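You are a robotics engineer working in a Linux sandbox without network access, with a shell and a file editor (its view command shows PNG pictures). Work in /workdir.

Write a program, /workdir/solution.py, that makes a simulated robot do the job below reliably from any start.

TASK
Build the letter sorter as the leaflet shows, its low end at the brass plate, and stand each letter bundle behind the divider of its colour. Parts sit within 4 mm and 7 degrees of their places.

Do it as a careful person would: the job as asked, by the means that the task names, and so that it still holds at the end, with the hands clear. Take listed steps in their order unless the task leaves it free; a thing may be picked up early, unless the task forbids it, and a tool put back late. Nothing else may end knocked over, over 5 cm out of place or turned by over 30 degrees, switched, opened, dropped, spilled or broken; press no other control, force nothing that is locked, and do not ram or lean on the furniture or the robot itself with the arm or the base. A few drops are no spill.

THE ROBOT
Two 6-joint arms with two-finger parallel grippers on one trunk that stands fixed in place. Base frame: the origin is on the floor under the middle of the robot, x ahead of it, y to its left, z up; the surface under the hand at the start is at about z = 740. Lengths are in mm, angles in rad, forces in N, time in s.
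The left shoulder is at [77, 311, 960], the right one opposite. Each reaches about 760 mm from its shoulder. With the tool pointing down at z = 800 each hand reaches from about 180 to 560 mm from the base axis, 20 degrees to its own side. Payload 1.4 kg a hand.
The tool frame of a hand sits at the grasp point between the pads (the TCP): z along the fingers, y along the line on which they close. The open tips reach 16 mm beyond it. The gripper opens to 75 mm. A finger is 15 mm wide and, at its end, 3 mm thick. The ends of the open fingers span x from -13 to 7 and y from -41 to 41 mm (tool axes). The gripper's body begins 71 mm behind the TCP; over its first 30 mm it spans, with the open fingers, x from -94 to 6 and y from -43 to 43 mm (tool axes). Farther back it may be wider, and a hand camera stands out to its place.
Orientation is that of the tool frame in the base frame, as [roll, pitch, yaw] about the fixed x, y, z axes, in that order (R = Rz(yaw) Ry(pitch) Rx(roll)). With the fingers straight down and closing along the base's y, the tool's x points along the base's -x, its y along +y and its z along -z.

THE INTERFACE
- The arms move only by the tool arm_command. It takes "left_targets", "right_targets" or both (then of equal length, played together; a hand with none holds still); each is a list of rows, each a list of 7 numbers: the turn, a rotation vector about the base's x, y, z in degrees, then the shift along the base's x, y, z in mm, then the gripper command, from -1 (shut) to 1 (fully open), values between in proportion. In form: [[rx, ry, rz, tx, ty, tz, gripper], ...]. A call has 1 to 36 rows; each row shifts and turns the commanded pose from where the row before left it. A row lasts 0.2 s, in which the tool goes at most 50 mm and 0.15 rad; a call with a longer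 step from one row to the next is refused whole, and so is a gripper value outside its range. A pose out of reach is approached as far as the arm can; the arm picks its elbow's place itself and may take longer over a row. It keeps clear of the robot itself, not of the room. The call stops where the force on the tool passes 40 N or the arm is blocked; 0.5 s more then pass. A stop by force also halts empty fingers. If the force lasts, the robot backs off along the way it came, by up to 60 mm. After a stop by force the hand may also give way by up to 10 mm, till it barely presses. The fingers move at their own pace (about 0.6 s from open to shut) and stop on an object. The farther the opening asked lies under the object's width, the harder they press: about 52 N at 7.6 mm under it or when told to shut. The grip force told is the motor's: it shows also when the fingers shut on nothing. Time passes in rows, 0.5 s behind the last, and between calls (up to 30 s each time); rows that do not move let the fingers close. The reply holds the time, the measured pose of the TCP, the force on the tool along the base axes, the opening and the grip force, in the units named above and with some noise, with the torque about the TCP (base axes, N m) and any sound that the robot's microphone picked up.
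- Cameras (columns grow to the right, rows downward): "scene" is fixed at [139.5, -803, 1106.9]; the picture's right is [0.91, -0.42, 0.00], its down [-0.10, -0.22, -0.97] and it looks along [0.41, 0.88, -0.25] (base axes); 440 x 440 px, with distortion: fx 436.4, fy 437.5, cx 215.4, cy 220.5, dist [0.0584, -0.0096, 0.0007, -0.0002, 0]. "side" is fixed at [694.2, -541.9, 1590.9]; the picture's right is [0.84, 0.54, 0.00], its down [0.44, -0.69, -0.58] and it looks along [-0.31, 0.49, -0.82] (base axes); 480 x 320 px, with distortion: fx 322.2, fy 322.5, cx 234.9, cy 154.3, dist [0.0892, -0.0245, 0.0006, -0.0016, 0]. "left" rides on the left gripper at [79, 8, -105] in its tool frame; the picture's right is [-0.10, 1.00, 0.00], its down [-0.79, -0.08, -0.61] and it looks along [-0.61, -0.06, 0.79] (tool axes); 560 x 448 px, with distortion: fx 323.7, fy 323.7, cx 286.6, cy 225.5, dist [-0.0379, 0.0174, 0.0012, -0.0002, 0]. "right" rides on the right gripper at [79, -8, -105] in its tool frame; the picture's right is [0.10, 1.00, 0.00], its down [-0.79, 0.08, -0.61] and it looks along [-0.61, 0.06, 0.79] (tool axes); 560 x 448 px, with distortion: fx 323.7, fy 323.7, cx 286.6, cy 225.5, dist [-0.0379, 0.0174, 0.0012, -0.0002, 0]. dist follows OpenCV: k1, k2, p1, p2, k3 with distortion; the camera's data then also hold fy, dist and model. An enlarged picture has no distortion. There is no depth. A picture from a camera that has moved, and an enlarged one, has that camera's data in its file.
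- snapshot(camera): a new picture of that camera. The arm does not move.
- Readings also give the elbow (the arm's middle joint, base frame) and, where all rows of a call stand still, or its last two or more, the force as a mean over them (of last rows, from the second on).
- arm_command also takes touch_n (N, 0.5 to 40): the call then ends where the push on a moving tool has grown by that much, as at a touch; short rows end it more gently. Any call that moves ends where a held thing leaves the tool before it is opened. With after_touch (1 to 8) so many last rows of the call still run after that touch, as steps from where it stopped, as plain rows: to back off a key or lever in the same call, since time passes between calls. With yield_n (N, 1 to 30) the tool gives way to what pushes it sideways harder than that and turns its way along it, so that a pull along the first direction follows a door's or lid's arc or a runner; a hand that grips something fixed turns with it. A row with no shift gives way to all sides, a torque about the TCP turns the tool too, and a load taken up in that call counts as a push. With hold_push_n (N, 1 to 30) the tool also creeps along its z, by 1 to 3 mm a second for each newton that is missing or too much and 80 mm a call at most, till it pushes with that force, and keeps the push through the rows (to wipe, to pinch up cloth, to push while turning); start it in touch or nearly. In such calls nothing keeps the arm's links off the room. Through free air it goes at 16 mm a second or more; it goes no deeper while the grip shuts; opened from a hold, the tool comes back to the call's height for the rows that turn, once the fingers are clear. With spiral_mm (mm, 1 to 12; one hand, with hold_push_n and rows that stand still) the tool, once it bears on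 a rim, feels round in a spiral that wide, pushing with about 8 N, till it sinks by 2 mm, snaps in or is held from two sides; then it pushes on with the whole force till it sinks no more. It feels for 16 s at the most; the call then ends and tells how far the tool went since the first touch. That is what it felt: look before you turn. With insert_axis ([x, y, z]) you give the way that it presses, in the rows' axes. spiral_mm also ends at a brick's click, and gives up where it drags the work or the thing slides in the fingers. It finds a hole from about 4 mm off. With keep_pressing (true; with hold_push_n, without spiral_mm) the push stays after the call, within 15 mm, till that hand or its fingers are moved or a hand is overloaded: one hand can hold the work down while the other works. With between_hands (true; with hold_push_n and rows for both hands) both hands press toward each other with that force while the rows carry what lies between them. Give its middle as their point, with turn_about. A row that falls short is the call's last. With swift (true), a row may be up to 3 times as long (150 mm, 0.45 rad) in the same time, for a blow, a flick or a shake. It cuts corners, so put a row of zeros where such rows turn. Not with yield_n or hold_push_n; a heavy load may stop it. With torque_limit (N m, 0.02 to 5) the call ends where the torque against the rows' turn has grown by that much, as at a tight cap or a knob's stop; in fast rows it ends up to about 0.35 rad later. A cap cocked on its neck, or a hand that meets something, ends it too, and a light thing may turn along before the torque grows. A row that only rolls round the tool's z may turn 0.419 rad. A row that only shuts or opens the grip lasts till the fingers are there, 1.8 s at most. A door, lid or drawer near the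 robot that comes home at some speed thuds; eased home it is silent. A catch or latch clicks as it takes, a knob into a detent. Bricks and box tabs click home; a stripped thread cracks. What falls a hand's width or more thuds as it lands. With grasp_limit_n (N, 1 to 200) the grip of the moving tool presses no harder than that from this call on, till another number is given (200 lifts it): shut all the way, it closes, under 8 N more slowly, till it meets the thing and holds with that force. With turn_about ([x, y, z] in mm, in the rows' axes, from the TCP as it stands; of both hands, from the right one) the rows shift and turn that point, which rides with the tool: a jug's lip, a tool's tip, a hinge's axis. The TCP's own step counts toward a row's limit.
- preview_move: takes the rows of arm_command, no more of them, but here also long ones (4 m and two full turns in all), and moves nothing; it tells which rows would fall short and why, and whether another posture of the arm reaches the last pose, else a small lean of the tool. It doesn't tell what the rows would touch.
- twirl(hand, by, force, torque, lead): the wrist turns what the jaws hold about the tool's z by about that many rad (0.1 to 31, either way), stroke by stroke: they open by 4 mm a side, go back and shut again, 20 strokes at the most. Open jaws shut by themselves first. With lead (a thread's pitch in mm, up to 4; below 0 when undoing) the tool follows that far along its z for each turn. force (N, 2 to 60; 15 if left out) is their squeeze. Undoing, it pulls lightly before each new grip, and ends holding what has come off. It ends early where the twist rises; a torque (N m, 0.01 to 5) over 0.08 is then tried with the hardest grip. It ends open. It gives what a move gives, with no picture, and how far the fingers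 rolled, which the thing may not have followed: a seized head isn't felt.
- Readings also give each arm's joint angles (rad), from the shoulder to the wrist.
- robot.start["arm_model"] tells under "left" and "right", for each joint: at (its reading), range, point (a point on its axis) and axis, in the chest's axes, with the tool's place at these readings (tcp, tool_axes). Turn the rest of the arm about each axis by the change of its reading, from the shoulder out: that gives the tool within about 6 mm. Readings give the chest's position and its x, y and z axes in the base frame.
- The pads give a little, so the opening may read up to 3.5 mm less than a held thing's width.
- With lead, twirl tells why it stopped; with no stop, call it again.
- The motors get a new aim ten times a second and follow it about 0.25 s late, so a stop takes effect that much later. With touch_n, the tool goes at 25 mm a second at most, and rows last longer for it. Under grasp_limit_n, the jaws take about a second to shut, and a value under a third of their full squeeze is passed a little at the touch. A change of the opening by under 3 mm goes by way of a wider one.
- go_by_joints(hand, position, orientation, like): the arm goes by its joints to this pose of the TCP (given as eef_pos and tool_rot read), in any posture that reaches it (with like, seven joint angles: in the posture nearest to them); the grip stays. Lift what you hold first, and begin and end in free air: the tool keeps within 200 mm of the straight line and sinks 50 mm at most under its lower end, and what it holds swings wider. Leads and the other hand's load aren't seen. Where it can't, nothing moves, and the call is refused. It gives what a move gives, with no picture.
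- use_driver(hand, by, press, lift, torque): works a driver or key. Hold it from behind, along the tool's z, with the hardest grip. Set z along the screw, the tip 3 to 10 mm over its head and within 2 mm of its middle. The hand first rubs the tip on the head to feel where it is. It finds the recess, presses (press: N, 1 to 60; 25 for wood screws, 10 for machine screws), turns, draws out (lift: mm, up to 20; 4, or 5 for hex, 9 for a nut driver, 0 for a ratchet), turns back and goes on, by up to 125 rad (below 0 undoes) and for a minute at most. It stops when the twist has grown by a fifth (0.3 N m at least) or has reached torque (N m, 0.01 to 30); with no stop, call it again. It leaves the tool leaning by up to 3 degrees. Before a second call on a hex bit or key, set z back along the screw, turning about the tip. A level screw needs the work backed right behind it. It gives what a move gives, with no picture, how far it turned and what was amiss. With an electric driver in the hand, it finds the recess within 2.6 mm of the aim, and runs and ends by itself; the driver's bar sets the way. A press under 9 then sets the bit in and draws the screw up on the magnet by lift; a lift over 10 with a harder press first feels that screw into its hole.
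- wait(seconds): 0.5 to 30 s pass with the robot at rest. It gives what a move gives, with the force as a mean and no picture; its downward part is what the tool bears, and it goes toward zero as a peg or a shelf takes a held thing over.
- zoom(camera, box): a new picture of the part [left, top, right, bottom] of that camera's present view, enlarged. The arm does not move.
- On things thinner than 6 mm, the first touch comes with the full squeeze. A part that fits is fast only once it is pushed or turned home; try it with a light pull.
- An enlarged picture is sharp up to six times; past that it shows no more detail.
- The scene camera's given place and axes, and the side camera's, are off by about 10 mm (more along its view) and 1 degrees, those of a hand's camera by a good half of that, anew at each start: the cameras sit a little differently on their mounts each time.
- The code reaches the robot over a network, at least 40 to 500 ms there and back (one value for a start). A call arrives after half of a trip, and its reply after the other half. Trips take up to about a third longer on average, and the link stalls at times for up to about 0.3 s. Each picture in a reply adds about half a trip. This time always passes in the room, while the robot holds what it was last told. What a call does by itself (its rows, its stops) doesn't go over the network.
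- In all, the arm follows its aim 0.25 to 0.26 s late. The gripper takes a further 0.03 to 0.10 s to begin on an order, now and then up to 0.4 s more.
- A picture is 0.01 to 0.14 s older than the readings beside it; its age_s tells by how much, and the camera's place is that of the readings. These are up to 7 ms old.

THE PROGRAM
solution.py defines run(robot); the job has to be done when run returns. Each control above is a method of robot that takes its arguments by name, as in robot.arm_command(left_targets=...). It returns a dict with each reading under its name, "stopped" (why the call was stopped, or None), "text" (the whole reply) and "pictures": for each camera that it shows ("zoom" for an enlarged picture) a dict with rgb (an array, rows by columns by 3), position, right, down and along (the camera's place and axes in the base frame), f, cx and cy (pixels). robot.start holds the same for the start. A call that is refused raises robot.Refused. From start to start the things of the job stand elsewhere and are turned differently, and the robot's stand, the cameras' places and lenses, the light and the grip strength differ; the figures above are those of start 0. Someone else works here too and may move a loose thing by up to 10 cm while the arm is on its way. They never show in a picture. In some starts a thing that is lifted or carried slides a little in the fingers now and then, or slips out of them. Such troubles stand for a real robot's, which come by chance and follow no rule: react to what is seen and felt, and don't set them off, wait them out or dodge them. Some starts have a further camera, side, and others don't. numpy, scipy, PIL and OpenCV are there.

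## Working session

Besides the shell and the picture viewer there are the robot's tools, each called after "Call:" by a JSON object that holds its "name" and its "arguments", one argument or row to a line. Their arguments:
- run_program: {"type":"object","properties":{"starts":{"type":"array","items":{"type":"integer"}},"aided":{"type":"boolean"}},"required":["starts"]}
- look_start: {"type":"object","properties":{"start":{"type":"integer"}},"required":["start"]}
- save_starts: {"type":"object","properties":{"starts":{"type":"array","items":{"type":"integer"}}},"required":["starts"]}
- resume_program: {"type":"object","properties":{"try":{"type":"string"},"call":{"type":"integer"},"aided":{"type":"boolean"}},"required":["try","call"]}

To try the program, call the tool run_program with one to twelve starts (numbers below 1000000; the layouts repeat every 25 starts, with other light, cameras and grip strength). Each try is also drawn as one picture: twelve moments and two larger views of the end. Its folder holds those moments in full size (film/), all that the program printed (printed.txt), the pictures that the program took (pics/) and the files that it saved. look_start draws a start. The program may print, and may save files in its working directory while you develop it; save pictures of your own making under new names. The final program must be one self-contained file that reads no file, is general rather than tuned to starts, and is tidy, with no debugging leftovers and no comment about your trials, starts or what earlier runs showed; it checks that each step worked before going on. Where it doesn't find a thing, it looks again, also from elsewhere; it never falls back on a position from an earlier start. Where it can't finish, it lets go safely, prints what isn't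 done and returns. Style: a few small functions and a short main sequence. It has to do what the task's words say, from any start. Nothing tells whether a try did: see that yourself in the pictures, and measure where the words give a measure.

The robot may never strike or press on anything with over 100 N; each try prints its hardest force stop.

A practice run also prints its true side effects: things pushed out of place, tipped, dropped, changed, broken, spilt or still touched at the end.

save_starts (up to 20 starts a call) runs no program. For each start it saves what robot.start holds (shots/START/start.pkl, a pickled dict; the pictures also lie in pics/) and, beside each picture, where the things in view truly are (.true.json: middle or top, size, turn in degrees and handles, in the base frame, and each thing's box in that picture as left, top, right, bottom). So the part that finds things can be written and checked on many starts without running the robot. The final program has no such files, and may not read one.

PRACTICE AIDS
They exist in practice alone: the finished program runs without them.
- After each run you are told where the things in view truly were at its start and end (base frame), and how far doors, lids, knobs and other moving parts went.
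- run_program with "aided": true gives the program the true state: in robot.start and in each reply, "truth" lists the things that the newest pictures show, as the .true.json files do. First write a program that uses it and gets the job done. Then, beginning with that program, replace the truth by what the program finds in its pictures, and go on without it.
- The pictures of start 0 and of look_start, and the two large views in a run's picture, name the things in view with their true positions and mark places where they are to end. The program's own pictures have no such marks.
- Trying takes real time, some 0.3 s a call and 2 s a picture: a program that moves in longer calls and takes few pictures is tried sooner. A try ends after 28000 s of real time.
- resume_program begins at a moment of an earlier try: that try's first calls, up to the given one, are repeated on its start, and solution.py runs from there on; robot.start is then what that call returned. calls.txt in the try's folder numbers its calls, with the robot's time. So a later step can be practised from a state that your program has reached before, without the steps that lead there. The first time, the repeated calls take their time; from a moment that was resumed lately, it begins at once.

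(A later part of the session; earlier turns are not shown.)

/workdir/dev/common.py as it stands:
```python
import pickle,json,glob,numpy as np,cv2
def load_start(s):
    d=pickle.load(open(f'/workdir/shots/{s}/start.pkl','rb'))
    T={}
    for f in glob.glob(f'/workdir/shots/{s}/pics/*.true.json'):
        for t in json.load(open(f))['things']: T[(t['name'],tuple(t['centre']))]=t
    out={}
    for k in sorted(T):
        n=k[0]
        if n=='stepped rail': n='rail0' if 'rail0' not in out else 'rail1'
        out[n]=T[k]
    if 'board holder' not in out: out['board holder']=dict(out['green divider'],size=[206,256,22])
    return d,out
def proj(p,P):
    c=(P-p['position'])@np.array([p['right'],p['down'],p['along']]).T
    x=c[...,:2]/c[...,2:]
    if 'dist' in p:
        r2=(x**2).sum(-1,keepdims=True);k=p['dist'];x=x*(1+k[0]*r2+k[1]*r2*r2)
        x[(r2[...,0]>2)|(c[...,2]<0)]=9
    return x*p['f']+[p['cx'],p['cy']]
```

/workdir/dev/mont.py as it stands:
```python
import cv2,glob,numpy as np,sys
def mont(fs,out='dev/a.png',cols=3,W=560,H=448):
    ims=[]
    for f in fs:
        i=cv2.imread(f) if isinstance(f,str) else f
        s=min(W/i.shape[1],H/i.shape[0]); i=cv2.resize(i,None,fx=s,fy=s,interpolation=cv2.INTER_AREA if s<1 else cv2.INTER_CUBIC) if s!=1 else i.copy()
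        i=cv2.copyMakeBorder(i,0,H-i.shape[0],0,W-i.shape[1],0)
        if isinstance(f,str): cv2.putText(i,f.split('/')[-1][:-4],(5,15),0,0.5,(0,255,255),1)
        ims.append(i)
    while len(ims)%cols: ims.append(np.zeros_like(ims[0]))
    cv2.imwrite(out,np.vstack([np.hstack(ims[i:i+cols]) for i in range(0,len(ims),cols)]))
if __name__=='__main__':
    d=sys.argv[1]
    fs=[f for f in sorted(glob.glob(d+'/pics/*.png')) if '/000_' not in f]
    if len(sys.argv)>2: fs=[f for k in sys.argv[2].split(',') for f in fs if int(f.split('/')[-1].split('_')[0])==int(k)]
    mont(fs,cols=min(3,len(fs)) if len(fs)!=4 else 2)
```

```bash
cd /workdir; cat src/f_plan.py src/g_job.py; cat dev/dbg.py dev/build.sh dev/ed.py
```

```text
# ---------------------------------------------------------------- choosing grips and places

AMPLE = 20  # mm of reach in hand beyond which more is of no use


def grips_on(thing):
    """Tool poses in a thing's frame, each with its awkwardness. The plinth is held by the strip beside a groove."""
    if thing.kind == 'plinth':
        spots = [pose((side * 77.6, along, 28), 90 * Z) for side in (-1, 1) for along in (-65, 0, 65)]
    elif thing.kind == 'rail':
        spots = [pose((x + 20, 0, max(38, top - thing.depth))) for x, top in zip(SLOT_X, STEP_Z[1:])]
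    else:
        spots = [pose((x, 0, thing.size[2] - thing.depth)) for x in range(-44, 45, 22)]
    leans = range(-20, 41, 10) if thing.base else (0,)
    return [(spot @ pose(turn=way * Z) @ DOWN @ pose(turn=-lean * Y), abs(lean) / 8 + norm(spot[:2, 3]) / 25)
            for spot in spots for way in (0, 180) for lean in leans]


def room_for_hand(tools, opening, solids):
    """Whether the hand touches none of the solids, at each of the tool poses."""
    points = np.concatenate([apply(T, shape.samples[::2, :3]) for shape, T in solids])
    points, hand = points[points[:, 2] > TABLE + 30], hand_shape(opening)
    hand.box((10, -25, -125), (100, 25, -88))  # the camera on its bracket
    return np.array([clearance(points[norm(points - T[:3, 3], axis=1) < 170], [(hand, T)]).min(initial=9) > 1.2
                     for T in tools])


def ways_to_put(scene, part):
    """The grips on a part that leave room at both ends, the poses on the plinth that they lead to, their cost."""
    index, plinth = scene.parts.index(part), scene.plinth
    grips, cost = (np.array(column) for column in zip(*grips_on(part)))
    built = [(other.shape, plinth.T @ other.place) for other in scene.parts[:index]]
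    waiting = solids_of(scene.parts[index + 1:])
    free, ways = room_for_hand(part.T @ grips, part.opening, built + waiting + solids_of([part])), []
    for place in [part.place] + [part.place @ pose(turn=180 * Z)] * (part.kind != 'rail'):
        fits = free & room_for_hand(plinth.T @ place @ grips, part.release, built + waiting + solids_of([plinth]))
        ways += [(grip, place, awkward) for grip, awkward in zip(grips[fits], cost[fits])]
    if not ways:
        raise Trouble(f'there is no room to grip the {part.name}')
    return [np.array(column) for column in zip(*ways)]


def spare_reach(hand, *tools):
    """The least reach in hand at the tool poses and a little above them."""
    margins = [hand.reach(shifted(T, up * Z)) for T in tools for up in (0, 40)]
    return np.minimum(np.min(np.broadcast_arrays(*margins), axis=0), AMPLE)


def can_slide(scene, base, step):
    """Whether a base stays on the table and off the others when it is slid by the step."""
    rim = base.shape.samples[::3, :3] * (1, 1, 0) + 10 * Z
    others = solids_of(other for other in scene.bases if other is not base)
    path = np.array([apply(stepped(base.T, step * share), rim) for share in np.linspace(0, 1, 8)])
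    gaps = clearance(path, others).min(1)
    return path[-1, :, 0].min() > min(scene.front - 10, path[0, :, 0].min()) and gaps.min() >= min(10, gaps[0] - 1)


def best_slide(scene, base, turns, xs, merit):
    """The slide of a base that is worth the most, by the merit of the changes of pose; None if it best stays."""
    steps = np.array([(0, 0, turn, x, y, 0) for turn in turns for x in xs for y in range(-45, 46, 15)])
    changes = np.array([stepped(base.T, step) @ inv(base.T) for step in steps])
    effort = norm(steps * (0, 0, 5, 1, 2, 0), axis=1)
    for index in np.argsort(effort / 25 + 5 * (effort > 0) - merit(changes[:, None])):
        if not effort[index]:
            return None
        if can_slide(scene, base, steps[index]):
            return steps[index]


def plinth_slide(scene):
    """The slide that brings the places of all parts that are still to be put in into reach."""
    def merit(changes):
        total = 0
        for part in scene.parts:
            if part.base in scene.holders:
                grips, places, cost = ways_to_put(scene, part)
                drawn_near = shifted(part.T, -X * max(0, part.T[0, 3] - 480))
                reach = spare_reach(scene.hand_for(part), drawn_near @ grips, changes @ scene.plinth.T @ places @ grips)
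                total += (reach - cost / 4).max(1)
        return total / len(scene.group(scene.plinth))
    return best_slide(scene, scene.plinth, range(-30, 31, 10), range(-220, 61, 10), merit)


def holder_slide(scene, part):
    """The slide of its holder that brings a part into reach; for the last part, that takes the holder back."""
    hand, holder, (grips, places, cost) = scene.hand_for(part), part.base, ways_to_put(scene, part)

    def merit(changes):
        if scene.group(holder) == [holder, part]:
            astray = holder.dragged + (changes[:, 0] @ holder.T - holder.T)[:, :3, 3]
            return -np.maximum(norm(astray, axis=1), 12) * (norm(holder.dragged) > 30)
        return (spare_reach(hand, changes @ part.T @ grips, scene.plinth.T @ places @ grips) - cost / 4).max(1)
    return best_slide(scene, holder, [0], range(-220, 221, 10), merit)


def best_way(scene, part):
    """The grip on a part, and the pose on the plinth that it then gets."""
    grips, places, cost = ways_to_put(scene, part)
    best = np.argmax(spare_reach(scene.hand_for(part), part.T @ grips, scene.plinth.T @ places @ grips) - cost)
    return grips[best], places[best]


def best_handle(scene, base, step):
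    """The hand, the thing and the grip by which a base is slid: its nearest part, or else the bare plinth itself."""
    thing = min(scene.group(base)[1:] or [base], key=lambda part: part.T[0, 3] + 1000 * (part.kind == 'bundle'))
    grips, cost = (np.array(column) for column in zip(*grips_on(thing)))
    start, end = thing.T @ grips, stepped(base.T, step) @ inv(base.T) @ thing.T @ grips
    bystanders = [base] + [part for part in scene.parts if part.base is not base]
    for tools, things in ((start, scene.parts), (end, bystanders)):
        cost += 100 * ~room_for_hand(tools, thing.opening + 4, solids_of(things))
    hands = scene.hands if base is scene.plinth else [scene.hand_for(thing)]
    merits = np.array([spare_reach(hand, start, end) - cost - abs(start[:, 1, 3] - hand.shoulder[1]) / 100
                       - 1000 * bool(hand.part) for hand in hands])
    which, best = np.unravel_index(merits.argmax(), merits.shape)
    return hands[which], thing, grips[best]


def lookout(hand, place, tool):
    """A pose from which the hand's camera sees a part at its place at a slant, well away from the tool that holds it."""
    target = apply(place, 50 * Z)
    eyes = np.mgrid[120:461:30, 220:491:30, 1020:1101:40].reshape(3, -1).T * (1, hand.side, 1)
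    poses = np.array([hand.aimed(eye, target) for eye in eyes])
    slant = np.degrees(np.arccos(abs(unit((eyes - target)[:, :2]) @ place[:2, 1])))
    room = np.array([norm((apply(T, HAND_CORNERS) - tool[:3, 3])[:, :2], axis=1).min() for T in poses])
    cost = abs(slant - 45) + norm(eyes - target, axis=1) / 8 + norm(poses[:, :3, 3] - hand.T[:3, 3], axis=1) / 30
    return poses[np.argmin(cost + np.maximum(0, 190 - room) + 20 * np.maximum(0, 10 - hand.reach(poses)))]


# ---------------------------------------------------------------- handling things

FLAT = np.array([0, 0, 1, 1, 1, 0])  # the part of a step that keeps a thing on the table


def near(A, B, distance, angle):
    step = step_to(A, B)
    return norm(step[3:]) < distance and norm(step[:3]) < angle


def home_in(hand, goal, look, tolerance):
    """Moves to the pose that goal() gives and looks, until the fingertips or the foot of the part are there.

    It always arrives from above, so that the joints' friction acts as it will on the way down.
    """
    for attempt in range(7):
        hand.go(shifted(goal(), 10 * Z), goal(), pace=15)
        look()
        points = apply(hand.hold, hand.part.corners[::2]) if hand.part else [(-15, 0, 16), (15, 0, 16)]
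        off = apply(hand.T, points) - apply(hand.eased(goal()), points)
        if norm(off * (1, 1, .4), axis=1).max() < tolerance + attempt / 8:
            return
    raise Trouble(f'the {hand.name} hand does not settle where it should')


def approach(hand, scene, thing, grip):
    hand.opening = thing.opening
    hand.travel(thing.T @ grip, scene.headroom())


def take(hand, scene, thing, grip):
    """From above a thing, closes the hand on it at the grip. A part then rides with the hand."""
    base, is_part = thing.base or thing, thing.base is not None

    def look():
        sight(hand, scene, base)
        if thing.share < .45:
            raise Lost(base)

    sight(hand, scene, base)
    clear = thing.size[2] - grip[2, 3] + 28
    for up in [clear] + [20] * int(clear > 65):
        home_in(hand, lambda: shifted(thing.T @ grip, up * Z), look, 2.5 if is_part else 1.2)
    hand.go(thing.T @ grip, pace=8)
    off = own_step(thing.T @ grip, hand.T) * (0, 1, 0, 1, 0, 1)
    if abs(hand.grip(0) + 1 - (thing.size[1] if is_part else 42.4)) > 2.8 or abs(off[5]) > 5:
        let_go(hand, thing)
        raise Trouble(f'the grip on the {thing.name} has failed')
    if is_part:
        hand.part, hand.hold, thing.base = thing, inv(grip @ pose(off[3:], off[:3])), None


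def let_go(hand, thing):
    """Takes the strain off the hand, opens it and draws it up."""
    hand.follow([hand.T], pace=8, slack=True)
    hand.part = None
    hand.grip(thing.release)
    hand.go(shifted(hand.T, (thing.depth + 40) * Z))


def drag(hand, scene, base, goal):
    """Pulls the base that the hand has hold of, and looks, until it stands at the goal."""
    upright = hand.T
    for _ in range(8):
        before = stepped(upright, step_to(upright, hand.T) * FLAT)
        hand.follow([goal @ inv(base.T) @ before], pace=6)
        start = base.T
        scene.move(base, stepped(upright, step_to(upright, hand.T) * FLAT) @ inv(before) @ base.T)
        try:
            sight(hand, scene, base, moved=True)
        finally:
            base.dragged += (base.T - start)[:3, 3]
        if near(base.T, goal, 7, 4):
            return


def slide(scene, base, step):
    """Drags a base over the table by the step."""
    hand, thing, grip = best_handle(scene, base, step)
    if base is scene.plinth:
        stand_back(scene.other(hand), scene, 2)
    approach(hand, scene, thing, grip)
    take(hand, scene, thing, grip)
    try:
        drag(hand, scene, base, stepped(base.T, step))
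    finally:
        if thing is not base:
            thing.base = base
            thing.seat = thing.seat @ pose(X * own_step(base.T @ thing.seat, thing.T)[3])
        let_go(hand, thing)
    sight(hand, scene, base)


def watch(hand, scene):
    """Measures the part in the hand against the plinth, with the other hand's camera and with the hand's own."""
    part, plinth, observer = hand.part, scene.plinth, scene.other(hand)
    side = sight(observer, scene, plinth, np.r_[apply(plinth.T, plinth.corners), apply(part.T, part.corners)], True)
    belief = (part, part.T, (3, 4, 3, 12, 12, 12), None)
    if best_fit(side, [part], scene.things + [hand], belief, (6, 4), (18, 6, 4), (50, 12, 4)) < .45:
        raise Trouble(f'the {part.name} is not seen in the hand')
    own = hand.look()
    own.T = part.T @ inv(hand.hold) @ hand.mount
    beliefs = [(side, side.T, LOOSE_VIEW, None), (own, own.T, LOOSE_VIEW, None),
               (part, inv(hand.mount) @ hand.hold, (.7, 2, .7, 4, 1, 4), own)] + standing(scene, plinth)
    side.riders = side.riders + [(hand.shape, inv(side.T) @ part.T @ inv(hand.hold))]
    fit([side, own], scene.group(plinth) + [part], scene.things, beliefs, (12, 5, 4))
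    observer.seen_from(side)
    hand.hold = inv(own.T @ inv(hand.mount)) @ part.T
    hand.seen_from(own)


def in_place(scene, part, distance):
    """Whether a part's foot lies within the distance of its place, and it stands upright."""
    goal = scene.plinth.T @ part.place
    off = apply(part.T, part.corners[::2]) - apply(goal, part.corners[::2])
    return norm(off, axis=1).max() < distance and near(part.T, goal, distance, 6)


def put(hand, scene):
    """Carries the part in the hand to its place on the plinth, seats it and lets go."""
    part, plinth = hand.part, scene.plinth

    def above(up):
        return shifted(plinth.T @ part.place @ inv(hand.hold), up * Z)

    hand.travel(above(0), scene.headroom())
    watch(hand, scene)
    for up, tolerance in part.hovers:
        home_in(hand, lambda: above(up), lambda: watch(hand, scene), tolerance)
    hand.go(above(-3), pace=5)
    watch(hand, scene)
    if not in_place(scene, part, 3.5):
        raise Trouble(f'the {part.name} has not gone in')
    part.base, part.seat = plinth, part.place
    let_go(hand, part)


def arrange(scene, part):
    """Slides the plinth and the part's holder as far as it takes to have both in reach."""
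    for _ in range(3):
        if scene.arranged is not None and near(scene.arranged, scene.plinth.T, 25, 8):
            break
        step = plinth_slide(scene)
        scene.arranged = scene.plinth.T if step is None else stepped(scene.plinth.T, step)
        if step is not None:
            slide(scene, scene.plinth, step)
    for _ in range(2):
        if part.base not in scene.holders or (step := holder_slide(scene, part)) is None:
            break
        slide(scene, part.base, step)


def build(scene, part):
    """Puts a part in, from its holder or from wherever an earlier attempt has left it, and checks it."""
    hand, plinth = scene.hand_for(part), scene.plinth
    observer = scene.other(hand)
    arrange(scene, part)
    if not hand.part:
        grip, part.place = best_way(scene, part)
        hand.hold = inv(grip)
        approach(hand, scene, part, grip)
    observer.opening = 75
    observer.travel(lookout(observer, plinth.T @ part.place, plinth.T @ part.place @ inv(hand.hold)), scene.headroom())
    sight(observer, scene, plinth)
    if not hand.part:
        take(hand, scene, part, grip)
        hand.go(shifted(hand.T, 25 * Z), pace=6)
    put(hand, scene)
    sight(observer, scene, plinth, np.r_[apply(plinth.T, plinth.corners), apply(part.T, part.corners)], True)
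    if part.share < .45 or not in_place(scene, part, 4):
        raise Trouble(f'the {part.name} has not stayed in its place')


def recover(scene, trouble):
    """Finds out how things stand after a trouble."""
    if any(hand.part and hand.width < 1 for hand in scene.hands):
        raise Trouble('a part has been dropped')
    if isinstance(trouble, Lost):
        base = trouble.base
        for hand in scene.hands:
            stand_back(hand, scene)
        hand = min(scene.hands, key=lambda hand: 1000 * bool(hand.part) - hand.side * base.T[1, 3])
        hand.error, hand.opening = np.zeros(6), 75
        find(hand, scene, base, heading(base.T) + np.arange(-48, 49, 8))


def run(robot):
    scene = Scene(robot)
    survey(scene)
    for part in scene.parts:
        for _ in range(6):
            try:
                build(scene, part)
                break
            except Trouble as trouble:
                print(trouble)
                recover(scene, trouble)
        else:
            raise Trouble(f'the {part.name} cannot be put in')
    for hand in scene.hands:
        stand_back(hand, scene)
# ---- development only
import time as _t, pickle as _pk, traceback as _tb
np.set_printoptions(precision=1, suppress=True, linewidth=200, legacy='1.25')
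_log = open('log.txt', 'w')
_S = SimpleNamespace(n=0, t=0, truth={}, scene=None, depth=0, ov=0, last=None, shares=[])
def L(*a): print('%3d %4.0f' % (_S.n, _S.t), ' ' * _S.depth, ' '.join(' '.join(map(str, a)).split()).replace('[ ', '[').replace(' ]', ']').replace('-0. ', '0 ').replace('. ', ' ').replace('.]', ']'), file=_log, flush=True)
class Spy:
    def __init__(s, r):
        s.r = r; s.start = r.start; s.Refused = r.Refused; s.keep(r.start)
    def keep(s, rep):
        tr = rep.get('truth')
        if tr:
            tr = tr['things'] if isinstance(tr, dict) and 'things' in tr else tr
            _S.truth = tr
    def __getattr__(s, k):
        f = getattr(s.r, k)
        def g(**kw):
            rep = f(**kw); _S.n += 1; _S.t = rep.get('t', _S.t); s.keep(rep); _S.last = rep
            if rep.get('stopped'): L('STOPPED', rep['stopped'], rep['text'][:200].replace('\n', ' | '))
            if k == 'arm_command':
                for line in rep['text'].split('\n'):
                    if 'sound' in line.lower() or 'heard' in line.lower(): L('SOUND', line[:200])
            return rep
        return g
def overlay(view, things, solids, k=2):
    im = cv2.resize(np.clip(view.rgb[..., ::-1], 0, 255).astype(np.uint8), None, fx=k, fy=k, interpolation=cv2.INTER_CUBIC)
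    for t in things:
        s = visible_edges(view, t.shape, t.T, [(o.shape, o.T) for o in solids])
        if not len(s): continue
        off, st, g, w = edge_candidates(view, s, 4)
        ok = ((abs(off) < 1.3) & (st > .15)).any(1)
        for u, o in zip((view.project(s[:, :3]) + .5) * k - .5, ok): cv2.circle(im, tuple(np.round(u * 4).astype(int)), 4, (0, 255, 0) if o else (255, 0, 255), -1, 8, 2)
    return im
def true_T(thing):
    name = {'plinth': 'sorter plinth', 'first rail': 'stepped rail', 'second rail': 'stepped rail'}.get(thing.name, thing.name.replace(' bundle', ' letter bundle'))
    c = [t for t in _S.truth if t['name'] == name]
    if not c: return None
    t = min(c, key=lambda t: norm(np.array(t['centre']) - apply(thing.T, Z * t['size'][2] / 2)))
    return t
def rel_err(part):
    "estimate minus truth of the part's middle, in the plinth's frame"
    pl = _S.scene.plinth; a, b = true_T(part), true_T(pl)
    if not a or not b: return ''
    P = on_table(*b['centre'][:2], b['yaw'])
    tr = apply(inv(P), a['centre']); es = apply(inv(pl.T) @ part.T, Z * a['size'][2] / 2)
    return 'err %s yaw %.1f tilt %s' % (es - tr, (heading(inv(pl.T) @ part.T) - a['yaw'] + b['yaw'] + 90) % 180 - 90, a['tilt'])
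def base_err(base):
    a = true_T(base)
    if not a: return ''
    return 'err %s %.1f' % (base.T[:2, 3] - a['centre'][:2], (heading(base.T) - a['yaw'] + 180) % 360 - 180)
def wrap(name, before=None, after=None, owner=None):
    f = getattr(owner, name) if owner else globals()[name]
    def g(*a, **k):
        if before: L(name, before(*a, **k))
        _S.depth += bool(before)
        try: r = f(*a, **k)
        except Trouble as e:
            L('!!', name, e); raise
        finally: _S.depth -= bool(before)
        if after:
            o = after(r, *a, **k)
            if o is not None: L(name, o)
        return r
    setattr(owner, name, g) if owner else globals().__setitem__(name, g)
_fits = []
def _fit_after(r, views, things, solids, beliefs, radii):
    _fits.append((r, views, things, solids)); del _fits[:-6]
def _save(tag, views, things, solids):
    for i, v in enumerate(views):
        cv2.imwrite('ov_%03d_%s%d.jpg' % (_S.n, tag, i), overlay(v, things, solids, 1.5), [1, 88])
def _dump(tag, **k):
    sc = _S.scene
    _pk.dump(dict(T={t.name: t.T for t in sc.things}, base={t.name: t.base and t.base.name for t in sc.things}, seat={t.name: t.seat for t in sc.things}, truth=_S.truth,
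                  hands={h.name: dict(T=h.T, read=h.read, mount=h.mount, balance=h.balance, width=h.width, hold=h.hold, part=h.part and h.part.name) for h in sc.hands}, **k),
             open('st_%03d_%s.pkl' % (_S.n, tag), 'wb'))
def _sight_after(v, hand, scene, base, *a, **k):
    if v is None: return '%s %s None' % (hand.name, base.name)
    _save('s', [v], scene.group(base), scene.things + [scene.other(hand)]); _dump('s', view=v.T)
    return '%s %s %.2f (%s) e %s %s' % (hand.name[0], base.name[:6], _S.share, ' '.join('%d' % (10 * t.share) for t in scene.group(base)), hand.error, base_err(base))
def _watch_after(res, hand, scene, *a, **k):
    r, views, things, solids = _fits[-1]; part = hand.part or things[-1]
    _save('w', views, things, solids); _dump('w', views=[v.T for v in views])
    off = own_step(scene.plinth.T @ part.place, part.T)
    f = _S.last.get(hand.name + '_ft_force')
    return '%.2f %.2f off %s hold %s %s' % (part.share, r, off, own_step(_S.hold0, hand.hold), rel_err(part))
def _take_after(r, hand, scene, thing, grip, *a, **k):
    _S.hold0 = inv(grip)
    return 'width %.1f off %s' % (hand.width, own_step(thing.T @ grip, hand.T))
def _follow_after(r, hand, poses, *a, **k):
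    return '%s %d -> %s lag %s F %s' % (hand.name[0], len(poses), hand.T[:3, 3], step_to(hand.read, hand.aim), np.array(_S.last[hand.name + '_ft_force']).round())
wrap('fit', after=_fit_after)
wrap('lock', after=lambda r, *a, **k: (setattr(_S, 'share', r), _S.shares.append(r))[0])
wrap('calibrate', after=lambda r, h: '%s %s %s' % (h.name, r, own_step(h.given_mount, h.mount)))
wrap('search', after=lambda r, h, v, sc, b, *a: (_save('f', [v], sc.group(b), sc.things), '%s %s %s %s %s' % (b.name, r, b.T[:2, 3], round(heading(b.T)), base_err(b)) + ' shares ' + ' '.join('%.2f' % x for x in _S.shares[-6:]))[1])
_sight0 = sight
def sight(hand, scene, base, *a, **k):
    try: return _sight0(hand, scene, base, *a, **k)
    except Lost:
        v = _fits[-1][1][0]; _save('x', [v], scene.group(base), scene.things); _dump('x', view=hand.T @ hand.mount); L('lost %.2f' % _S.share, base_err(base)); raise
wrap('sight', after=_sight_after)
wrap('watch', after=_watch_after)
wrap('table_front', after=lambda r, *a: r)
wrap('face_brass_plate', before=lambda sc: '', after=lambda r, sc: base_err(sc.plinth))
wrap('take', before=lambda h, sc, t, g, *a, **k: '%s %s x %d lean %d' % (h.name, t.name, g[0, 3], np.degrees(np.arcsin(-g[2, 0]))), after=_take_after)
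wrap('slide', before=lambda sc, b, s: '%s %s' % (b.name, s))
wrap('recover', before=lambda *a: '')
wrap('put', before=lambda h, *a: h.part.name)
wrap('let_go', before=lambda h, *a: '')
wrap('build', before=lambda sc, p: p.name)
wrap('follow', after=_follow_after, owner=Hand)
wrap('grip', after=lambda r, h, o: '%s %s -> %.1f' % (h.name[0], o, r), owner=Hand)
wrap('__init__', after=lambda r, sc, *a: setattr(_S, 'scene', sc), owner=Scene)
_run = run
def run(robot):
    t0 = _t.process_time()
    try: _run(Spy(robot))
    except Exception: print(_tb.format_exc()[-160:]); L(_tb.format_exc())
    print('calls', _S.n, 't', _S.t, 'cpu %d' % (_t.process_time() - t0))
#!/bin/bash
# usage: build.sh extra files...
cd /workdir
cat src/[a-z]_*.py > solution.py
for f in "$@"; do echo >> solution.py; echo >> solution.py; cat dev/$f.py >> solution.py; done
python3 -m py_compile solution.py && wc -l solution.py
def sub(p,a,b):
    p='/workdir/'+(p if '/' in p else __import__('glob').glob('/workdir/src/'+p+'_*.py')[0][9:])
    s=open(p).read();assert s.count(a)==1,(p,s.count(a),a);open(p,'w').write(s.replace(a,b))
```

```bash
cd /workdir; ls runs | tail -30; ls runs/013*/ | head -20; grep -n "slide\|STOPPED\|!!" runs/013_start*/log.txt | cut -c1-200 | head -80
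```

```text
003_start6
004_start10
005_start10
006_start10
007_start10
008_start17
009_start0
009_start1
009_start10
009_start11
009_start2
009_start3
009_start4
009_start5
009_start6
009_start7
009_start8
009_start9
010_start0
011_start0
012_start0
012_start1
012_start3
012_start4
013_start0
013_start1
013_start2
013_start23
013_start3
013_start4
runs/013_start0/:
calls.txt
film
film.png
log.txt
ov_006_f0.jpg
ov_008_f0.jpg
ov_009_s0.jpg
ov_011_f0.jpg
ov_013_s0.jpg
ov_014_s0.jpg
ov_018_s0.jpg
ov_020_s0.jpg
ov_024_s0.jpg
ov_026_s0.jpg
ov_028_s0.jpg
ov_030_s0.jpg
ov_036_s0.jpg
ov_038_s0.jpg
ov_042_s0.jpg
runs/013_start0/log.txt:20: 15   48   slide plinth [0 0 10 -80 0 0]
runs/013_start0/log.txt:38: 31   88    STOPPED stopped in row 4 (right hand): the force on the tool passed its limit at 47 N (the readings are from after the stop); the commanded pose is now the measu
runs/013_start0/log.txt:39: 31   88    !! follow the right hand was stopped: stopped in row 4 (right hand): the force on the tool passed its limit at 47 N (the readings are from after the stop); the c
runs/013_start0/log.txt:44: 34   93    !! slide the right hand was stopped: stopped in row 4 (right hand): the force on the tool passed its limit at 47 N (the readings are from after the stop); the co
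runs/013_start0/log.txt:45: 34   93   !! build the right hand was stopped: stopped in row 4 (right hand): the force on the tool passed its limit at 47 N (the readings are from after the stop); the com
runs/013_start0/log.txt:48: 34   93   slide board holder [0 0 0 -90 45 0]
runs/013_start0/log.txt:63: 47  124    STOPPED stopped in row 4 (left hand): the force on the tool passed its limit at 46 N (the readings are from after the stop); the commanded pose is now the measur
runs/013_start0/log.txt:64: 47  124    !! follow the left hand was stopped: stopped in row 4 (left hand): the force on the tool passed its limit at 46 N (the readings are from after the stop); the com
runs/013_start0/log.txt:69: 50  130    !! slide the left hand was stopped: stopped in row 4 (left hand): the force on the tool passed its limit at 46 N (the readings are from after the stop); the comm
runs/013_start0/log.txt:70: 50  130   !! build the left hand was stopped: stopped in row 4 (left hand): the force on the tool passed its limit at 46 N (the readings are from after the stop); the comma
runs/013_start0/log.txt:73: 50  130   slide board holder [0 0 0 -30 30 0]
runs/013_start0/log.txt:79: 54  136     !! take the board holder is not where it was
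runs/013_start0/log.txt:80: 54  136    !! slide the board holder is not where it was
runs/013_start0/log.txt:81: 54  136   !! build the board holder is not where it was
runs/013_start0/log.txt:88: 58  150   slide board holder [0 0 0 -40 30 0]
runs/013_start0/log.txt:94: 62  168     !! take the board holder is not where it was
runs/013_start0/log.txt:95: 62  168    !! slide the board holder is not where it was
runs/013_start0/log.txt:96: 62  168   !! build the board holder is not where it was
runs/013_start0/log.txt:103: 66  179   slide board holder [0 0 0 -40 30 0]
runs/013_start0/log.txt:109: 70  197     !! take the board holder is not where it was
runs/013_start0/log.txt:110: 70  197    !! slide the board holder is not where it was
runs/013_start0/log.txt:111: 70  197   !! build the board holder is not where it was
runs/013_start0/log.txt:118: 74  208   slide board holder [0 0 0 -40 30 0]
runs/013_start0/log.txt:124: 78  226     !! take the board holder is not where it was
runs/013_start0/log.txt:125: 78  226    !! slide the board holder is not where it was
runs/013_start0/log.txt:126: 78  226   !! build the board holder is not where it was
runs/013_start1/log.txt:16: 13   42   !! sight the plinth is not where it was
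runs/013_start1/log.txt:17: 13   42   !! face_brass_plate the plinth is not where it was
runs/013_start2/log.txt:20: 15   49   slide plinth [0 0 0 -90 45 0]
runs/013_start2/log.txt:45: 36   94   slide board holder [0 0 0 -30 45 0]
runs/013_start2/log.txt:86: 71  166    !! take the grip on the first rail has failed
runs/013_start2/log.txt:87: 71  166   !! build the grip on the first rail has failed
runs/013_start2/log.txt:90: 71  166   slide board holder [0 0 0 0 45 0]
runs/013_start2/log.txt:147:122  251    !! take the grip on the first rail has failed
runs/013_start2/log.txt:148:122  251   !! build the grip on the first rail has failed
runs/013_start2/log.txt:166:135  273    !! take the grip on the first rail has failed
runs/013_start2/log.txt:167:135  273   !! build the grip on the first rail has failed
runs/013_start2/log.txt:203:165  316    !! put the first rail has not gone in
runs/013_start2/log.txt:204:165  316   !! build the first rail has not gone in
runs/013_start2/log.txt:228:183  342   slide board holder [0 0 0 10 -45 0]
runs/013_start2/log.txt:258:209  391   slide board holder [0 0 0 -20 -30 0]
runs/013_start2/log.txt:299:244  455    !! take the grip on the second rail has failed
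runs/013_start2/log.txt:300:244  455   !! build the grip on the second rail has failed
runs/013_start2/log.txt:327:265  489    !! put the second rail has not gone in
runs/013_start2/log.txt:328:265  489   !! build the second rail has not gone in
runs/013_start2/log.txt:346:279  510    !! put the second rail has not gone in
runs/013_start2/log.txt:347:279  510   !! build the second rail has not gone in
runs/013_start2/log.txt:407:330  584    !! put the left hand does not settle where it should
runs/013_start2/log.txt:408:330  584   !! build the left hand does not settle where it should
runs/013_start2/log.txt:419:337  598    !! watch the black divider is not seen in the hand
runs/013_start2/log.txt:420:337  598    !! put the black divider is not seen in the hand
runs/013_start2/log.txt:421:337  598   !! build the black divider is not seen in the hand
runs/013_start2/log.txt:451:363  625    !! put the left hand does not settle where it should
runs/013_start2/log.txt:452:363  625   !! build the left hand does not settle where it should
runs/013_start2/log.txt:463:370  639    !! watch the black divider is not seen in the hand
runs/013_start2/log.txt:464:370  639    !! put the black divider is not seen in the hand
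runs/013_start2/log.txt:465:370  639   !! build the black divider is not seen in the hand
runs/013_start2/log.txt:473:374  645    !! watch the black divider is not seen in the hand
runs/013_start2/log.txt:474:374  645    !! put the black divider is not seen in the hand
runs/013_start2/log.txt:475:374  645   !! build the black divider is not seen in the hand
runs/013_start2/log.txt:505:400  671    !! put the left hand does not settle where it should
runs/013_start2/log.txt:506:400  671   !! build the left hand does not settle where it should
runs/013_start23/log.txt:20: 15   47   slide plinth [0 0 10 -150 15 0]
runs/013_start23/log.txt:47: 38   90   slide board holder [0 0 0 -60 45 0]
runs/013_start23/log.txt:69: 56  122   slide board holder [0 0 0 0 45 0]
runs/013_start23/log.txt:165:140  244    !! put the second rail has not gone in
runs/013_start23/log.txt:166:140  244   !! build the second rail has not gone in
runs/013_start23/log.txt:328:279  475   slide board holder [0 0 0 60 -45 0]
runs/013_start23/log.txt:341:289  497    !! sight the board holder is not where it was
runs/013_start23/log.txt:346:292  503    !! slide the board holder is not where it was
runs/013_start23/log.txt:347:292  503   !! build the board holder is not where it was
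runs/013_start23/log.txt:354:296  514   slide board holder [0 0 0 30 -45 0]
runs/013_start23/log.txt:408:342  605   slide letter holder [0 0 0 -60 0 0]
runs/013_start23/log.txt:427:359  635    STOPPED stopped in row 4 (right hand): the force on the tool passed its limit at 43 N (the readings are from after the stop); the commanded pose is now the mea
runs/013_start23/log.txt:428:359  635    !! follow the right hand was stopped: stopped in row 4 (right hand): the force on the tool passed its limit at 43 N (the readings are from after the stop); the
runs/013_start23/log.txt:433:362  640    !! slide the right hand was stopped: stopped in row 4 (right hand): the force on the tool passed its limit at 43 N (the readings are from after the stop); the 
runs/013_start23/log.txt:434:362  640   !! build the right hand was stopped: stopped in row 4 (right hand): the force on the tool passed its limit at 43 N (the readings are from after the stop); the c
runs/013_start23/log.txt:532:444  810   slide letter holder [0 0 0 40 0 0]
runs/013_start23/log.txt:543:452  831    !! sight the letter holder is not where it was
runs/013_start23/log.txt:548:455  836    !! slide the letter holder is not where it was
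```

```bash
cd /workdir; sed -n 20,70p runs/013_start0/log.txt | cut -c1-150; echo; sed -n 20,68p runs/013_start23/log.txt | cut -c1-150
```

```text
 15   48   slide plinth [0 0 10 -80 0 0]
 16   59    follow l 9 -> [339.5 325.4 1073.2] lag [-0.4 0.2 -0.4 0.4 -1.5 0.2] F [1 1 0]
 17   63    follow r 15 -> [428.1 -126.6 890.6] lag [-0.2 0 -0.1 2.2 0.3 1.4] F [-1 0 0]
 17   63    take right plinth x -77 lean 0
 18   63     sight r plinth 0.86 (8) e [-1 -1 -0.6 10.3 1.7 -0.4] err [6.8 3.4] 1.8
 19   68     follow r 6 -> [429.4 -125.1 790] lag [0.2 -0.2 0.1 0.7 -1.2 0.1] F [0 0 0]
 20   68     sight r plinth 0.76 (7) e [-0.5 -1 -0.5 10.9 -0.1 -2.2] err [6.8 3.4] 1.8
 21   71     follow r 2 -> [430.6 -127.1 768.4] lag [0 -0.6 -0.1 0.5 -0.3 -0.4] F [-2 -1 1]
 22   72     grip r 0 -> 41.3
 22   72    take width 41.3 off [-0.7 0.3 -0.2 -0.8 0.8 -0.4]
 23   76    follow r 1 -> [396 -126.6 766.4] lag [-1.5 6.8 3.3 -30.3 -10.3 1.6] F [7 0 5]
 24   76    sight r plinth 0.77 (8) e [-0.2 -1.4 -0.5 11.8 0.3 0.2] err [2.8 5.6] 2.8
 25   79    follow r 1 -> [382.2 -128.6 766.8] lag [-2.2 11.6 4 -49.6 -14.9 3.3] F [13 0 13]
 26   79    sight r plinth 0.79 (8) e [-0.2 -2.1 -0.5 13 0.5 1.8] err [0.6 4.4] 3.0
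 27   82    follow r 1 -> [379.7 -128.6 766.4] lag [-2.6 16.1 4.1 -66.5 -19.5 5.1] F [15 -2 20]
 28   82    sight r plinth 0.80 (8) e [0 -2.6 -0.6 13.9 0.8 3.7] err [-1.3 4.8] 3.4
 29   85    follow r 1 -> [376.6 -129.6 763.9] lag [-3 19.9 4 -80.8 -23 9.6] F [19 0 27]
 30   85    sight r plinth 0.79 (8) e [0.2 -3.3 -0.6 15.2 1.2 6.8] err [-2.8 4.6] 2.8
 31   88    STOPPED stopped in row 4 (right hand): the force on the tool passed its limit at 47 N (the readings are from after the stop); the commande
 31   88    !! follow the right hand was stopped: stopped in row 4 (right hand): the force on the tool passed its limit at 47 N (the readings are from
 31   88    let_go
 32   89     follow r 1 -> [387.5 -126.4 771.4] lag [0 -0.2 -0.1 0.9 0.2 -0.3] F [3 -2 17]
 33   91     grip r 50 -> 49.3
 34   93     follow r 2 -> [375.1 -131 799.6] lag [1.1 -2.5 -0.9 13.3 4.8 7.5] F [0 0 -0]
 34   93    !! slide the right hand was stopped: stopped in row 4 (right hand): the force on the tool passed its limit at 47 N (the readings are from 
 34   93   !! build the right hand was stopped: stopped in row 4 (right hand): the force on the tool passed its limit at 47 N (the readings are from a
 34   93  recover
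 34   93  build first rail
 34   93   slide board holder [0 0 0 -90 45 0]
 35   98    follow l 16 -> [409.6 195.1 892.7] lag [0.2 0 0 -0.6 1.1 -0.1] F [0 0 1]
 35   98    take left yellow divider x 0 lean 0
 36   98     sight l board 0.81 (8 0 6 9 6 9 9 5) e [-1 0.5 0.2 -1.6 3.2 -1.7] err [-2.4 5.4] 1.5
 37  102     follow l 2 -> [406.6 198.2 869.1] lag [0 -0.2 0.1 1.1 -0.9 -0.9] F [0 1 1]
 38  102     sight l board 0.77 (8 0 0 9 6 8 9 5) e [-0.9 0.6 0.1 -1.8 2.7 -1.8] err [-2.4 5.4] 1.5
 39  106     follow l 3 -> [408.4 197.1 813.9] lag [0 -0.4 0.3 0.4 -1.3 -0.8] F [0 0 -0]
 40  108     grip l 0 -> 3.0
 40  108    take width 3.0 off [0.1 0.4 0.1 1 -0.2 -0.1]
 41  113    follow l 1 -> [347.5 230.9 813.9] lag [2.2 6 3 -28.7 9.9 -0.8] F [6 -2 0]
 42  113    sight l board 0.78 (3 0 0 9 8 0 8) e [-1.1 0.8 0.1 -2.1 2.4 0.2] err [-5.7 8] 2.3
 43  117    follow l 1 -> [335.9 236.5 813.2] lag [5.1 11.4 5.7 -53.9 21.8 0.1] F [6 -6 11]
 44  117    sight l board 0.81 (6 0 0 9 8 0 6) e [-1.4 0.2 0.1 -1.2 1.9 3.2] err [-8.6 9.8] 2.2
 45  121    follow l 1 -> [333.6 239.2 811.7] lag [7.9 16.4 8.1 -77.3 31.6 2.6] F [9 -13 26]
 46  121    sight l board 0.81 (5 0 0 9 8 0 6) e [-1.8 -0.7 0.1 0.3 1.3 7.6] err [-10.2 11.4] 2.4
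 47  124    STOPPED stopped in row 4 (left hand): the force on the tool passed its limit at 46 N (the readings are from after the stop); the commanded
 47  124    !! follow the left hand was stopped: stopped in row 4 (left hand): the force on the tool passed its limit at 46 N (the readings are from a
 47  124    let_go
 48  125     follow l 1 -> [344.8 234.2 821] lag [0 0 -0.1 0.3 -0.2 -0.1] F [-2 -3 21]
 49  127     grip l 16 -> 16.3
 50  130     follow l 4 -> [334 239.3 880] lag [-1 -2.3 -1.6 11.1 -5.3 6.9] F [-1 1 -1]
 50  130    !! slide the left hand was stopped: stopped in row 4 (left hand): the force on the tool passed its limit at 46 N (the readings are from af
 50  130   !! build the left hand was stopped: stopped in row 4 (left hand): the force on the tool passed its limit at 46 N (the readings are from aft

 15   47   slide plinth [0 0 10 -150 15 0]
 16   58    follow l 9 -> [330 336.3 1062.3] lag [-0.2 -0.2 -0.1 0.8 0.8 1.1] F [-1 0 -1]
 17   62    follow r 17 -> [507.8 -137 896] lag [0.3 -0.2 -0.1 1 -1.9 -1.4] F [3 1 1]
 17   62    take right plinth x -77 lean 0
 18   62     sight r plinth 0.85 (8) e [0.6 -1.1 -1.3 -2.9 -3.6 -0.6] err [-1.1 -7.4] -1.6
 19   66     follow r 6 -> [511.9 -139.6 791.3] lag [-0.1 0.6 -0.2 -1.4 2 -1] F [-1 0 0]
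 20   66     sight r plinth 0.75 (7) e [1 -1.2 -1.4 -1.9 -5.1 -1.8] err [-1.1 -7.4] -1.6
 21   67     follow r 2 -> [509.9 -137.7 788.9] lag [-0.3 0.5 -0.4 -0.6 2.1 0.1] F [1 0 -1]
 22   67     sight r plinth 0.72 (7) e [1.2 -1.1 -1.6 -1.4 -7.1 -2.3] err [-1.1 -7.4] -1.6
 23   69     follow r 2 -> [511 -137.8 790.2] lag [-0.5 0.3 -0.3 -0.9 1.8 0] F [0 0 0]
 24   69     sight r plinth 0.73 (7) e [1.1 -1.1 -1.6 -1.6 -6.7 -2] err [-1.1 -7.4] -1.6
 25   71     follow r 2 -> [510.6 -138 767.9] lag [-0.2 0.3 -0.1 -0.9 2.1 -0] F [1 1 1]
 26   73     grip r 0 -> 41.5
 26   73    take width 41.5 off [-0.2 0 0 0.4 2.3 -0.1]
 27   78    follow r 1 -> [390.2 -131.3 766.8] lag [-0.6 4.3 2.4 -18.3 -2 1.1] F [4 1 2]
 28   78    sight r plinth 0.80 (8) e [1 -1.6 -1.6 -0.8 -6.8 -0.9] err [-2.6 -7.4] -0.6
 29   80    follow r 1 -> [387 -131 767.2] lag [-0.3 8 4.1 -33 -2.9 2] F [8 0 6]
 30   80    sight r plinth 0.83 (8) e [1.1 -1.9 -1.6 -0.3 -6.8 -0.2] err [-4.2 -7] -0.7
 31   83    follow r 1 -> [381.4 -131.1 767.1] lag [-0.1 10.2 4.2 -42.1 -3.6 3] F [8 -3 10]
 32   83    sight r plinth 0.80 (8) e [1.2 -2.2 -1.6 0.2 -6.5 0.5] err [-5.5 -7.4] -0.9
 33   84    follow r 1 -> [378.1 -130.9 766.5] lag [-0.2 11.8 3.6 -48.6 -4.8 4.8] F [10 -3 13]
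 34   84    sight r plinth 0.82 (8) e [1.3 -2.6 -1.6 0.7 -6.4 1.4] err [-6.3 -7.7] -1.0
 34   84    let_go
 35   87     follow r 1 -> [385.6 -131.6 769.4] lag [-0.4 1.4 0.8 -6.9 0.4 -1.9] F [1 0 4]
 36   88     grip r 50 -> 49.1
 37   90     follow r 2 -> [380.1 -134.7 802.9] lag [0.1 0.4 0.2 -1.4 3.5 0.6] F [0 0 -1]
 38   90    sight r plinth 0.84 (8) e [0.9 -1.2 -1.3 -7.3 -6.5 -1.2] err [-6.3 -7.7] -1.0
 38   90   slide board holder [0 0 0 -60 45 0]
 39   96    follow l 19 -> [427.3 259.9 893.9] lag [0 -0.4 0 0.4 1.3 -1.4] F [-2 0 0]
 39   96    take left yellow divider x 0 lean 0
 40   96     sight l board 0.83 (8 0 3 8 4 9 9 9) e [-1.5 -1.7 0.4 2.6 1.1 0.2] err [2.8 -1.9] -1.1
 41   99     follow l 2 -> [427.4 262.8 868.9] lag [-0.3 0 0.1 0.7 -1 -0.4] F [0 0 2]
 42   99     sight l board 0.83 (8 0 0 8 4 7 9 9) e [-1.3 -1.5 0.5 2.9 0.5 0.5] err [2.8 -1.9] -1.1
 43  102     follow l 3 -> [429.5 262.9 814.2] lag [-0.4 0.3 0.1 -0.6 -1.9 0] F [-1 1 1]
 44  104     grip l 0 -> 3.2
 44  104    take width 3.2 off [0.2 0 0 2.4 0.7 0]
 45  108    follow l 1 -> [392.9 298.4 813.2] lag [2.2 4.8 2.2 -24 7.6 1] F [4 -4 -1]
 46  108    sight l board 0.84 (6 0 0 9 9 0 4) e [-1.5 -2.3 0.4 4.3 0.2 1.1] err [1.4 2.8] -0.7
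 47  110    follow l 1 -> [379.7 312.3 813.5] lag [3.7 8.4 3.8 -39.9 11.7 1.6] F [6 -3 1]
 48  110    sight l board 0.84 (7 0 0 8 9 0 4) e [-1.5 -2.7 0.4 5 0.3 1.3] err [0.7 1.8] -0.8
 49  113    follow l 1 -> [376.2 317.2 812.8] lag [4.8 10.4 4.7 -48.9 15.9 2.8] F [5 -7 8]
 50  113    sight l board 0.86 (7 0 0 8 9 0 5) e [-1.5 -3.1 0.4 5.6 0.1 2.1] err [-0.1 3.1] -0.2
 51  115    follow l 1 -> [373.3 320.1 812.8] lag [5.9 11.2 5.3 -53.3 18.9 4.3] F [7 -12 10]
 52  115    sight l board 0.85 (7 0 0 8 9 0 5) e [-1.5 -3.4 0.4 6.2 0.1 3] err [-1.2 3.3] -0.1
 52  115    let_go
 53  118     follow l 1 -> [380.1 318.1 815.1] lag [0.7 1.6 1 -7.2 1.1 -1.6] F [0 -4 7]
 54  120     grip l 16 -> 16.0
 55  122     follow l 4 -> [373 320 877] lag [0.2 0.1 0.2 -0.1 -0.8 2.5] F [1 0 -1]
 56  122    sight l board 0.83 (6 0 0 9 9 6 7 9) e [-1.3 -1.8 1.1 -1.6 4 0.5] err [-1.2 3.3] -0.1
```

```bash
cd /workdir; cat dev/vt.py dev/t10.py dev/r4.py dev/ov.py; head -c 1500 dev/truth.txt
```

```text
import sys,time,os; sys.path.insert(0,'/workdir/dev')
from common import load_start,json,glob,pickle
from mont import mont
for f in sorted(glob.glob('/workdir/src/[a-z]_*.py')): exec(compile(open(f).read() if 'a_geom' in f else open(f).read(),f,'exec'))
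np.set_printoptions(precision=2,suppress=True,linewidth=160,legacy='1.25')
def load_pic(f):
    p=json.load(open(f.replace('.png','.json')));p['rgb']=cv2.imread(f)[...,::-1]
    return p
def true_poses(s):
    d,T=load_start(s%25)
    return [on_table(*T[n]['centre'][:2],T[n]['yaw']) for n in ('board holder','letter holder','sorter plinth')]
def overlay(view,things,solids,k=2):
    im=cv2.resize(np.clip(view.rgb[...,::-1],0,255).astype(np.uint8),None,fx=k,fy=k,interpolation=cv2.INTER_CUBIC)
    for t in things:
        s=visible_edges(view,t.shape,t.T,[(o.shape,o.T) for o in solids])
        if not len(s): continue
        off,st,g,w=edge_candidates(view,s,4)
        ok=((abs(off)<1.3)&(st>.15)).any(1)
        for u,o in zip((view.project(s[:,:3])+.5)*k-.5,ok): cv2.circle(im,tuple(np.round(u*4).astype(int)),4,(0,255,0) if o else (255,0,255),-1,8,2)
    return im
class Still:
    def __init__(s,st,f=None): s.start,_=load_start(st%25);s.f=f
    def zoom(s,camera,box): return dict(pictures=dict(zoom=load_pic(s.f)))
def rundir(d):
    return d if os.path.isdir(d) else sorted(glob.glob('/workdir/runs/*_start%s'%d))[-1]
def pic_of(d,n):
    z=[int(l.split()[0]) for l in open(d+'/calls.txt') if 'zoom' in l]
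    return sorted(glob.glob(d+'/pics/*_zoom.png'),key=lambda f:int(f.split('/')[-1].split('_')[0]))[z.index(n)]
def load_state(d,n,tag=None):
    d=rundir(str(d));f=sorted(glob.glob(d+'/st_%03d_%s.pkl'%(n,tag or '*')))[0];S=pickle.load(open(f,'rb'))
    sc=Scene(Still(int(d.split('start')[-1])));by={t.name:t for t in sc.things}
    for t in sc.things: t.T,t.base,t.seat=S['T'][t.name],by.get(S['base'][t.name]),S['seat'][t.name]
    for h in sc.hands:
        H=S['hands'][h.name];h.read,h.mount,h.balance,h.width,h.hold,h.part=H['read'],H['mount'],H['balance'],H['width'],H['hold'],by.get(H['part'])
        h.error=step_to(h.read,H['T']);h.shape=hand_shape(h.width)
    views=[]
    Ts=S['views'] if 'views' in S else [S['view']]
    for k,T in zip(range(n-len(Ts)+1,n+1),Ts):
        p=load_pic(pic_of(d,k));h=min(sc.hands,key=lambda h:norm((h.T@h.mount)[:3,3]-T[:3,3]))
        v=View(p,T,h.balance,[(h.shape,inv(h.mount))]);v.hand=h;v.pic=p;views.append(v)
    return sc,views,S,by
def residuals(view,thing,solids,radius=5):
    "per model edge: middle, direction, n, median px offset, px per mm along the local axes"
    s=visible_edges(view,thing.shape,thing.T,[(o.shape,o.T) for o in solids])
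    if not len(s): return []
    off,st,g,w=edge_candidates(view,s,radius);loc=apply(inv(thing.T),s[:,:3]);d=s[:,3:6]@thing.T[:3,:3];g=g@thing.T[:3,:3]
    foot=loc-(loc*d).sum(1,keepdims=True)*d;key=np.round(np.c_[foot,d*10],1)+0.;out=[]
    for k in np.unique(key,axis=0):
        m=(key==k).all(1)&(st[:,0]>.1)
        if m.sum()>2: out.append((k[:3],k[3:]/10,m.sum(),np.median(off[m,0]),np.median(st[m,0]),g[m].mean(0)))
    return out
from vt import *
edge=[280,300,300,300,283,290,295,305,280,240,230,320,330,300,290,285,290,285,240,230,300,300,280,355,290]
def desc(g):
    lean=np.degrees(np.arcsin(-g[2,0]));return '%d/%d'%(g[0,3],round(lean))
for st in map(int,sys.argv[1:]) if len(sys.argv)>1 else range(25):
    t=time.time();sc=Scene(Still(st));TP=true_poses(st)
    for b,T in zip(sc.bases,TP): sc.move(b,T)
    sc.front=edge[st];s=plinth_slide(sc);o='%d yaw %d P%s'%(st,heading(TP[2]),None if s is None else s[2:5])
    if s is not None:
        h,th,g=best_handle(sc,sc.plinth,s);o+=' %s %d'%(h.name[0],spare_reach(h,sc.plinth.T@g));sc.move(sc.plinth,stepped(sc.plinth.T,s))
    for p in sc.parts:
        s=holder_slide(sc,p)
        if s is not None: o+=' H%s'%s[3:5];p.base.dragged+=s[3:];sc.move(p.base,stepped(p.base.T,s))
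        g,pl=best_way(sc,p);h=sc.hand_for(p)
        a,b=spare_reach(h,p.T@g),spare_reach(h,sc.plinth.T@pl@g)
        o+=' '+desc(g)+('(%d,%d)'%(a,b) if min(a,b)<12 else '')
        ob=sc.other(h);tool=sc.plinth.T@pl@g;L=lookout(ob,sc.plinth.T@pl,tool);room=norm((apply(L, HAND_CORNERS) - tool[:3, 3])[:, :2], axis=1).min()
        eye=(L@ob.mount)[:3,3];sl=np.degrees(np.arccos(abs(unit((eye-(sc.plinth.T@pl)[:3,3])[:2])@(sc.plinth.T@pl)[:2,1])))
        if room<180 or ob.reach(L)<8 or abs(sl-45)>25: o+='[r%d s%d %d]'%(room,sl,ob.reach(L))
        p.base,p.seat,p.T=sc.plinth,pl,sc.plinth.T@pl
    print(o,'t%d'%(time.time()-t))
from vt import *
sc,vs,S,by=load_state('runs/013_start2',312);h=sc.hands[0];p=h.part
place=[pl for pl in (p.place,p.place@pose(turn=180*Z)) if abs(own_step(sc.plinth.T@pl,p.T)[2])<90][0]
G=shifted(sc.plinth.T@place@inv(h.hold),65*Z);print(G[:3,3],h.error,h.reach(h.read),h.reach(stepped(G,-h.error)),step_to(G,h.eased(G)),posture(h.shoulder,G))
foot=apply(G,h.hold[:3,3]);axis=unit(np.cross(foot-h.shoulder,Z))
for lean in (0,5,10,15,20,30): 
    Lg=pose(foot,axis*lean)@shifted(G,-foot);print(lean,h.reach(stepped(Lg,-h.error)),posture(h.shoulder,Lg)[1])
import sys,glob,os; sys.path.insert(0,'/workdir/dev')
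from vt import *
d=sys.argv[1]
if not os.path.isdir(d): d=sorted(glob.glob('/workdir/runs/*_start'+d))[-1]
fs=[]
for k in sys.argv[2].split(','):
    fs+=sorted(glob.glob(d+'/ov_%03d_*'%int(k))) if k.isdigit() else [pic_of(d,int(k[1:]))]
if os.path.exists('/workdir/dev/a.png'): os.remove('/workdir/dev/a.png')
n=len(fs);mont(fs,'/workdir/dev/a.png',cols=1 if n==1 else 2 if n<5 else 3,**(dict(W=840,H=672) if n<3 else dict(W=700,H=560) if n<5 else {}))
== 0 ['scene', 'right', 'left', 'side'] [259.2, 465.3, 963.0] [303.3, -140.0, 963.8] [-0.1, 0.1, 960.0] [ 139.5 -803.  1106.9]
   yellow letter bundle [441.0, -274.0, 793.0] [140.0, 22.0, 90.0] -109.0 [748.0, 838.0]
   blue letter bundle [496.0, -293.0, 793.0] [140.0, 22.0, 90.0] -109.0 [748.0, 838.0]
   green letter bundle [551.0, -312.0, 793.0] [140.0, 22.0, 90.0] -109.0 [748.0, 838.0]
   red letter bundle [606.0, -331.0, 793.0] [140.0, 22.0, 90.0] -109.0 [748.0, 838.0]
   yellow divider [411.0, 194.0, 794.0] [160.0, 4.0, 92.0] -84.0 [748.0, 840.0]
   blue divider [448.0, 198.0, 794.0] [160.0, 4.0, 92.0] -84.0 [748.0, 840.0]
   black divider [484.0, 201.0, 794.0] [160.0, 4.0, 92.0] -84.0 [748.0, 840.0]
   green divider [521.0, 205.0, 794.0] [160.0, 4.0, 92.0] -84.0 [748.0, 840.0]
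   red divider [558.0, 209.0, 794.0] [160.0, 4.0, 92.0] -84.0 [748.0, 840.0]
   board holder [521.0, 205.0, 751.0] [206.0, 256.0, 22.0] -84.0 [740.0, 762.0]
   letter holder [523.0, -302.0, 753.0] [164.0, 224.0, 26.0] -109.0 [740.0, 766.0]
   sorter plinth [486.0, -50.0, 752.0] [190.0, 212.0, 24.0] 90.0 [740.0, 764.0]
   stepped rail [595.0, 212.0, 797.0] [188.0, 6.0, 98.0] -84.0 [748.0, 846.0]
   stepped rail [632.0, 216.0, 797.0] [188.0, 6.0, 98.0] -84.0 [748.0, 846.0]
== 1 ['scene', 'right', 'left', 'side'] [233.1, 494.4, 964.3] [283.1, -426.8, 962.0] [-0.1, 0.1, 960.0] [   7.4 -771.5 1135.2]
   yellow letter bundle [460.0, -244.0, 793.0] [140.0, 22.0, 90.0] -109.0 [748.0, 838.0]
   blue letter 
```

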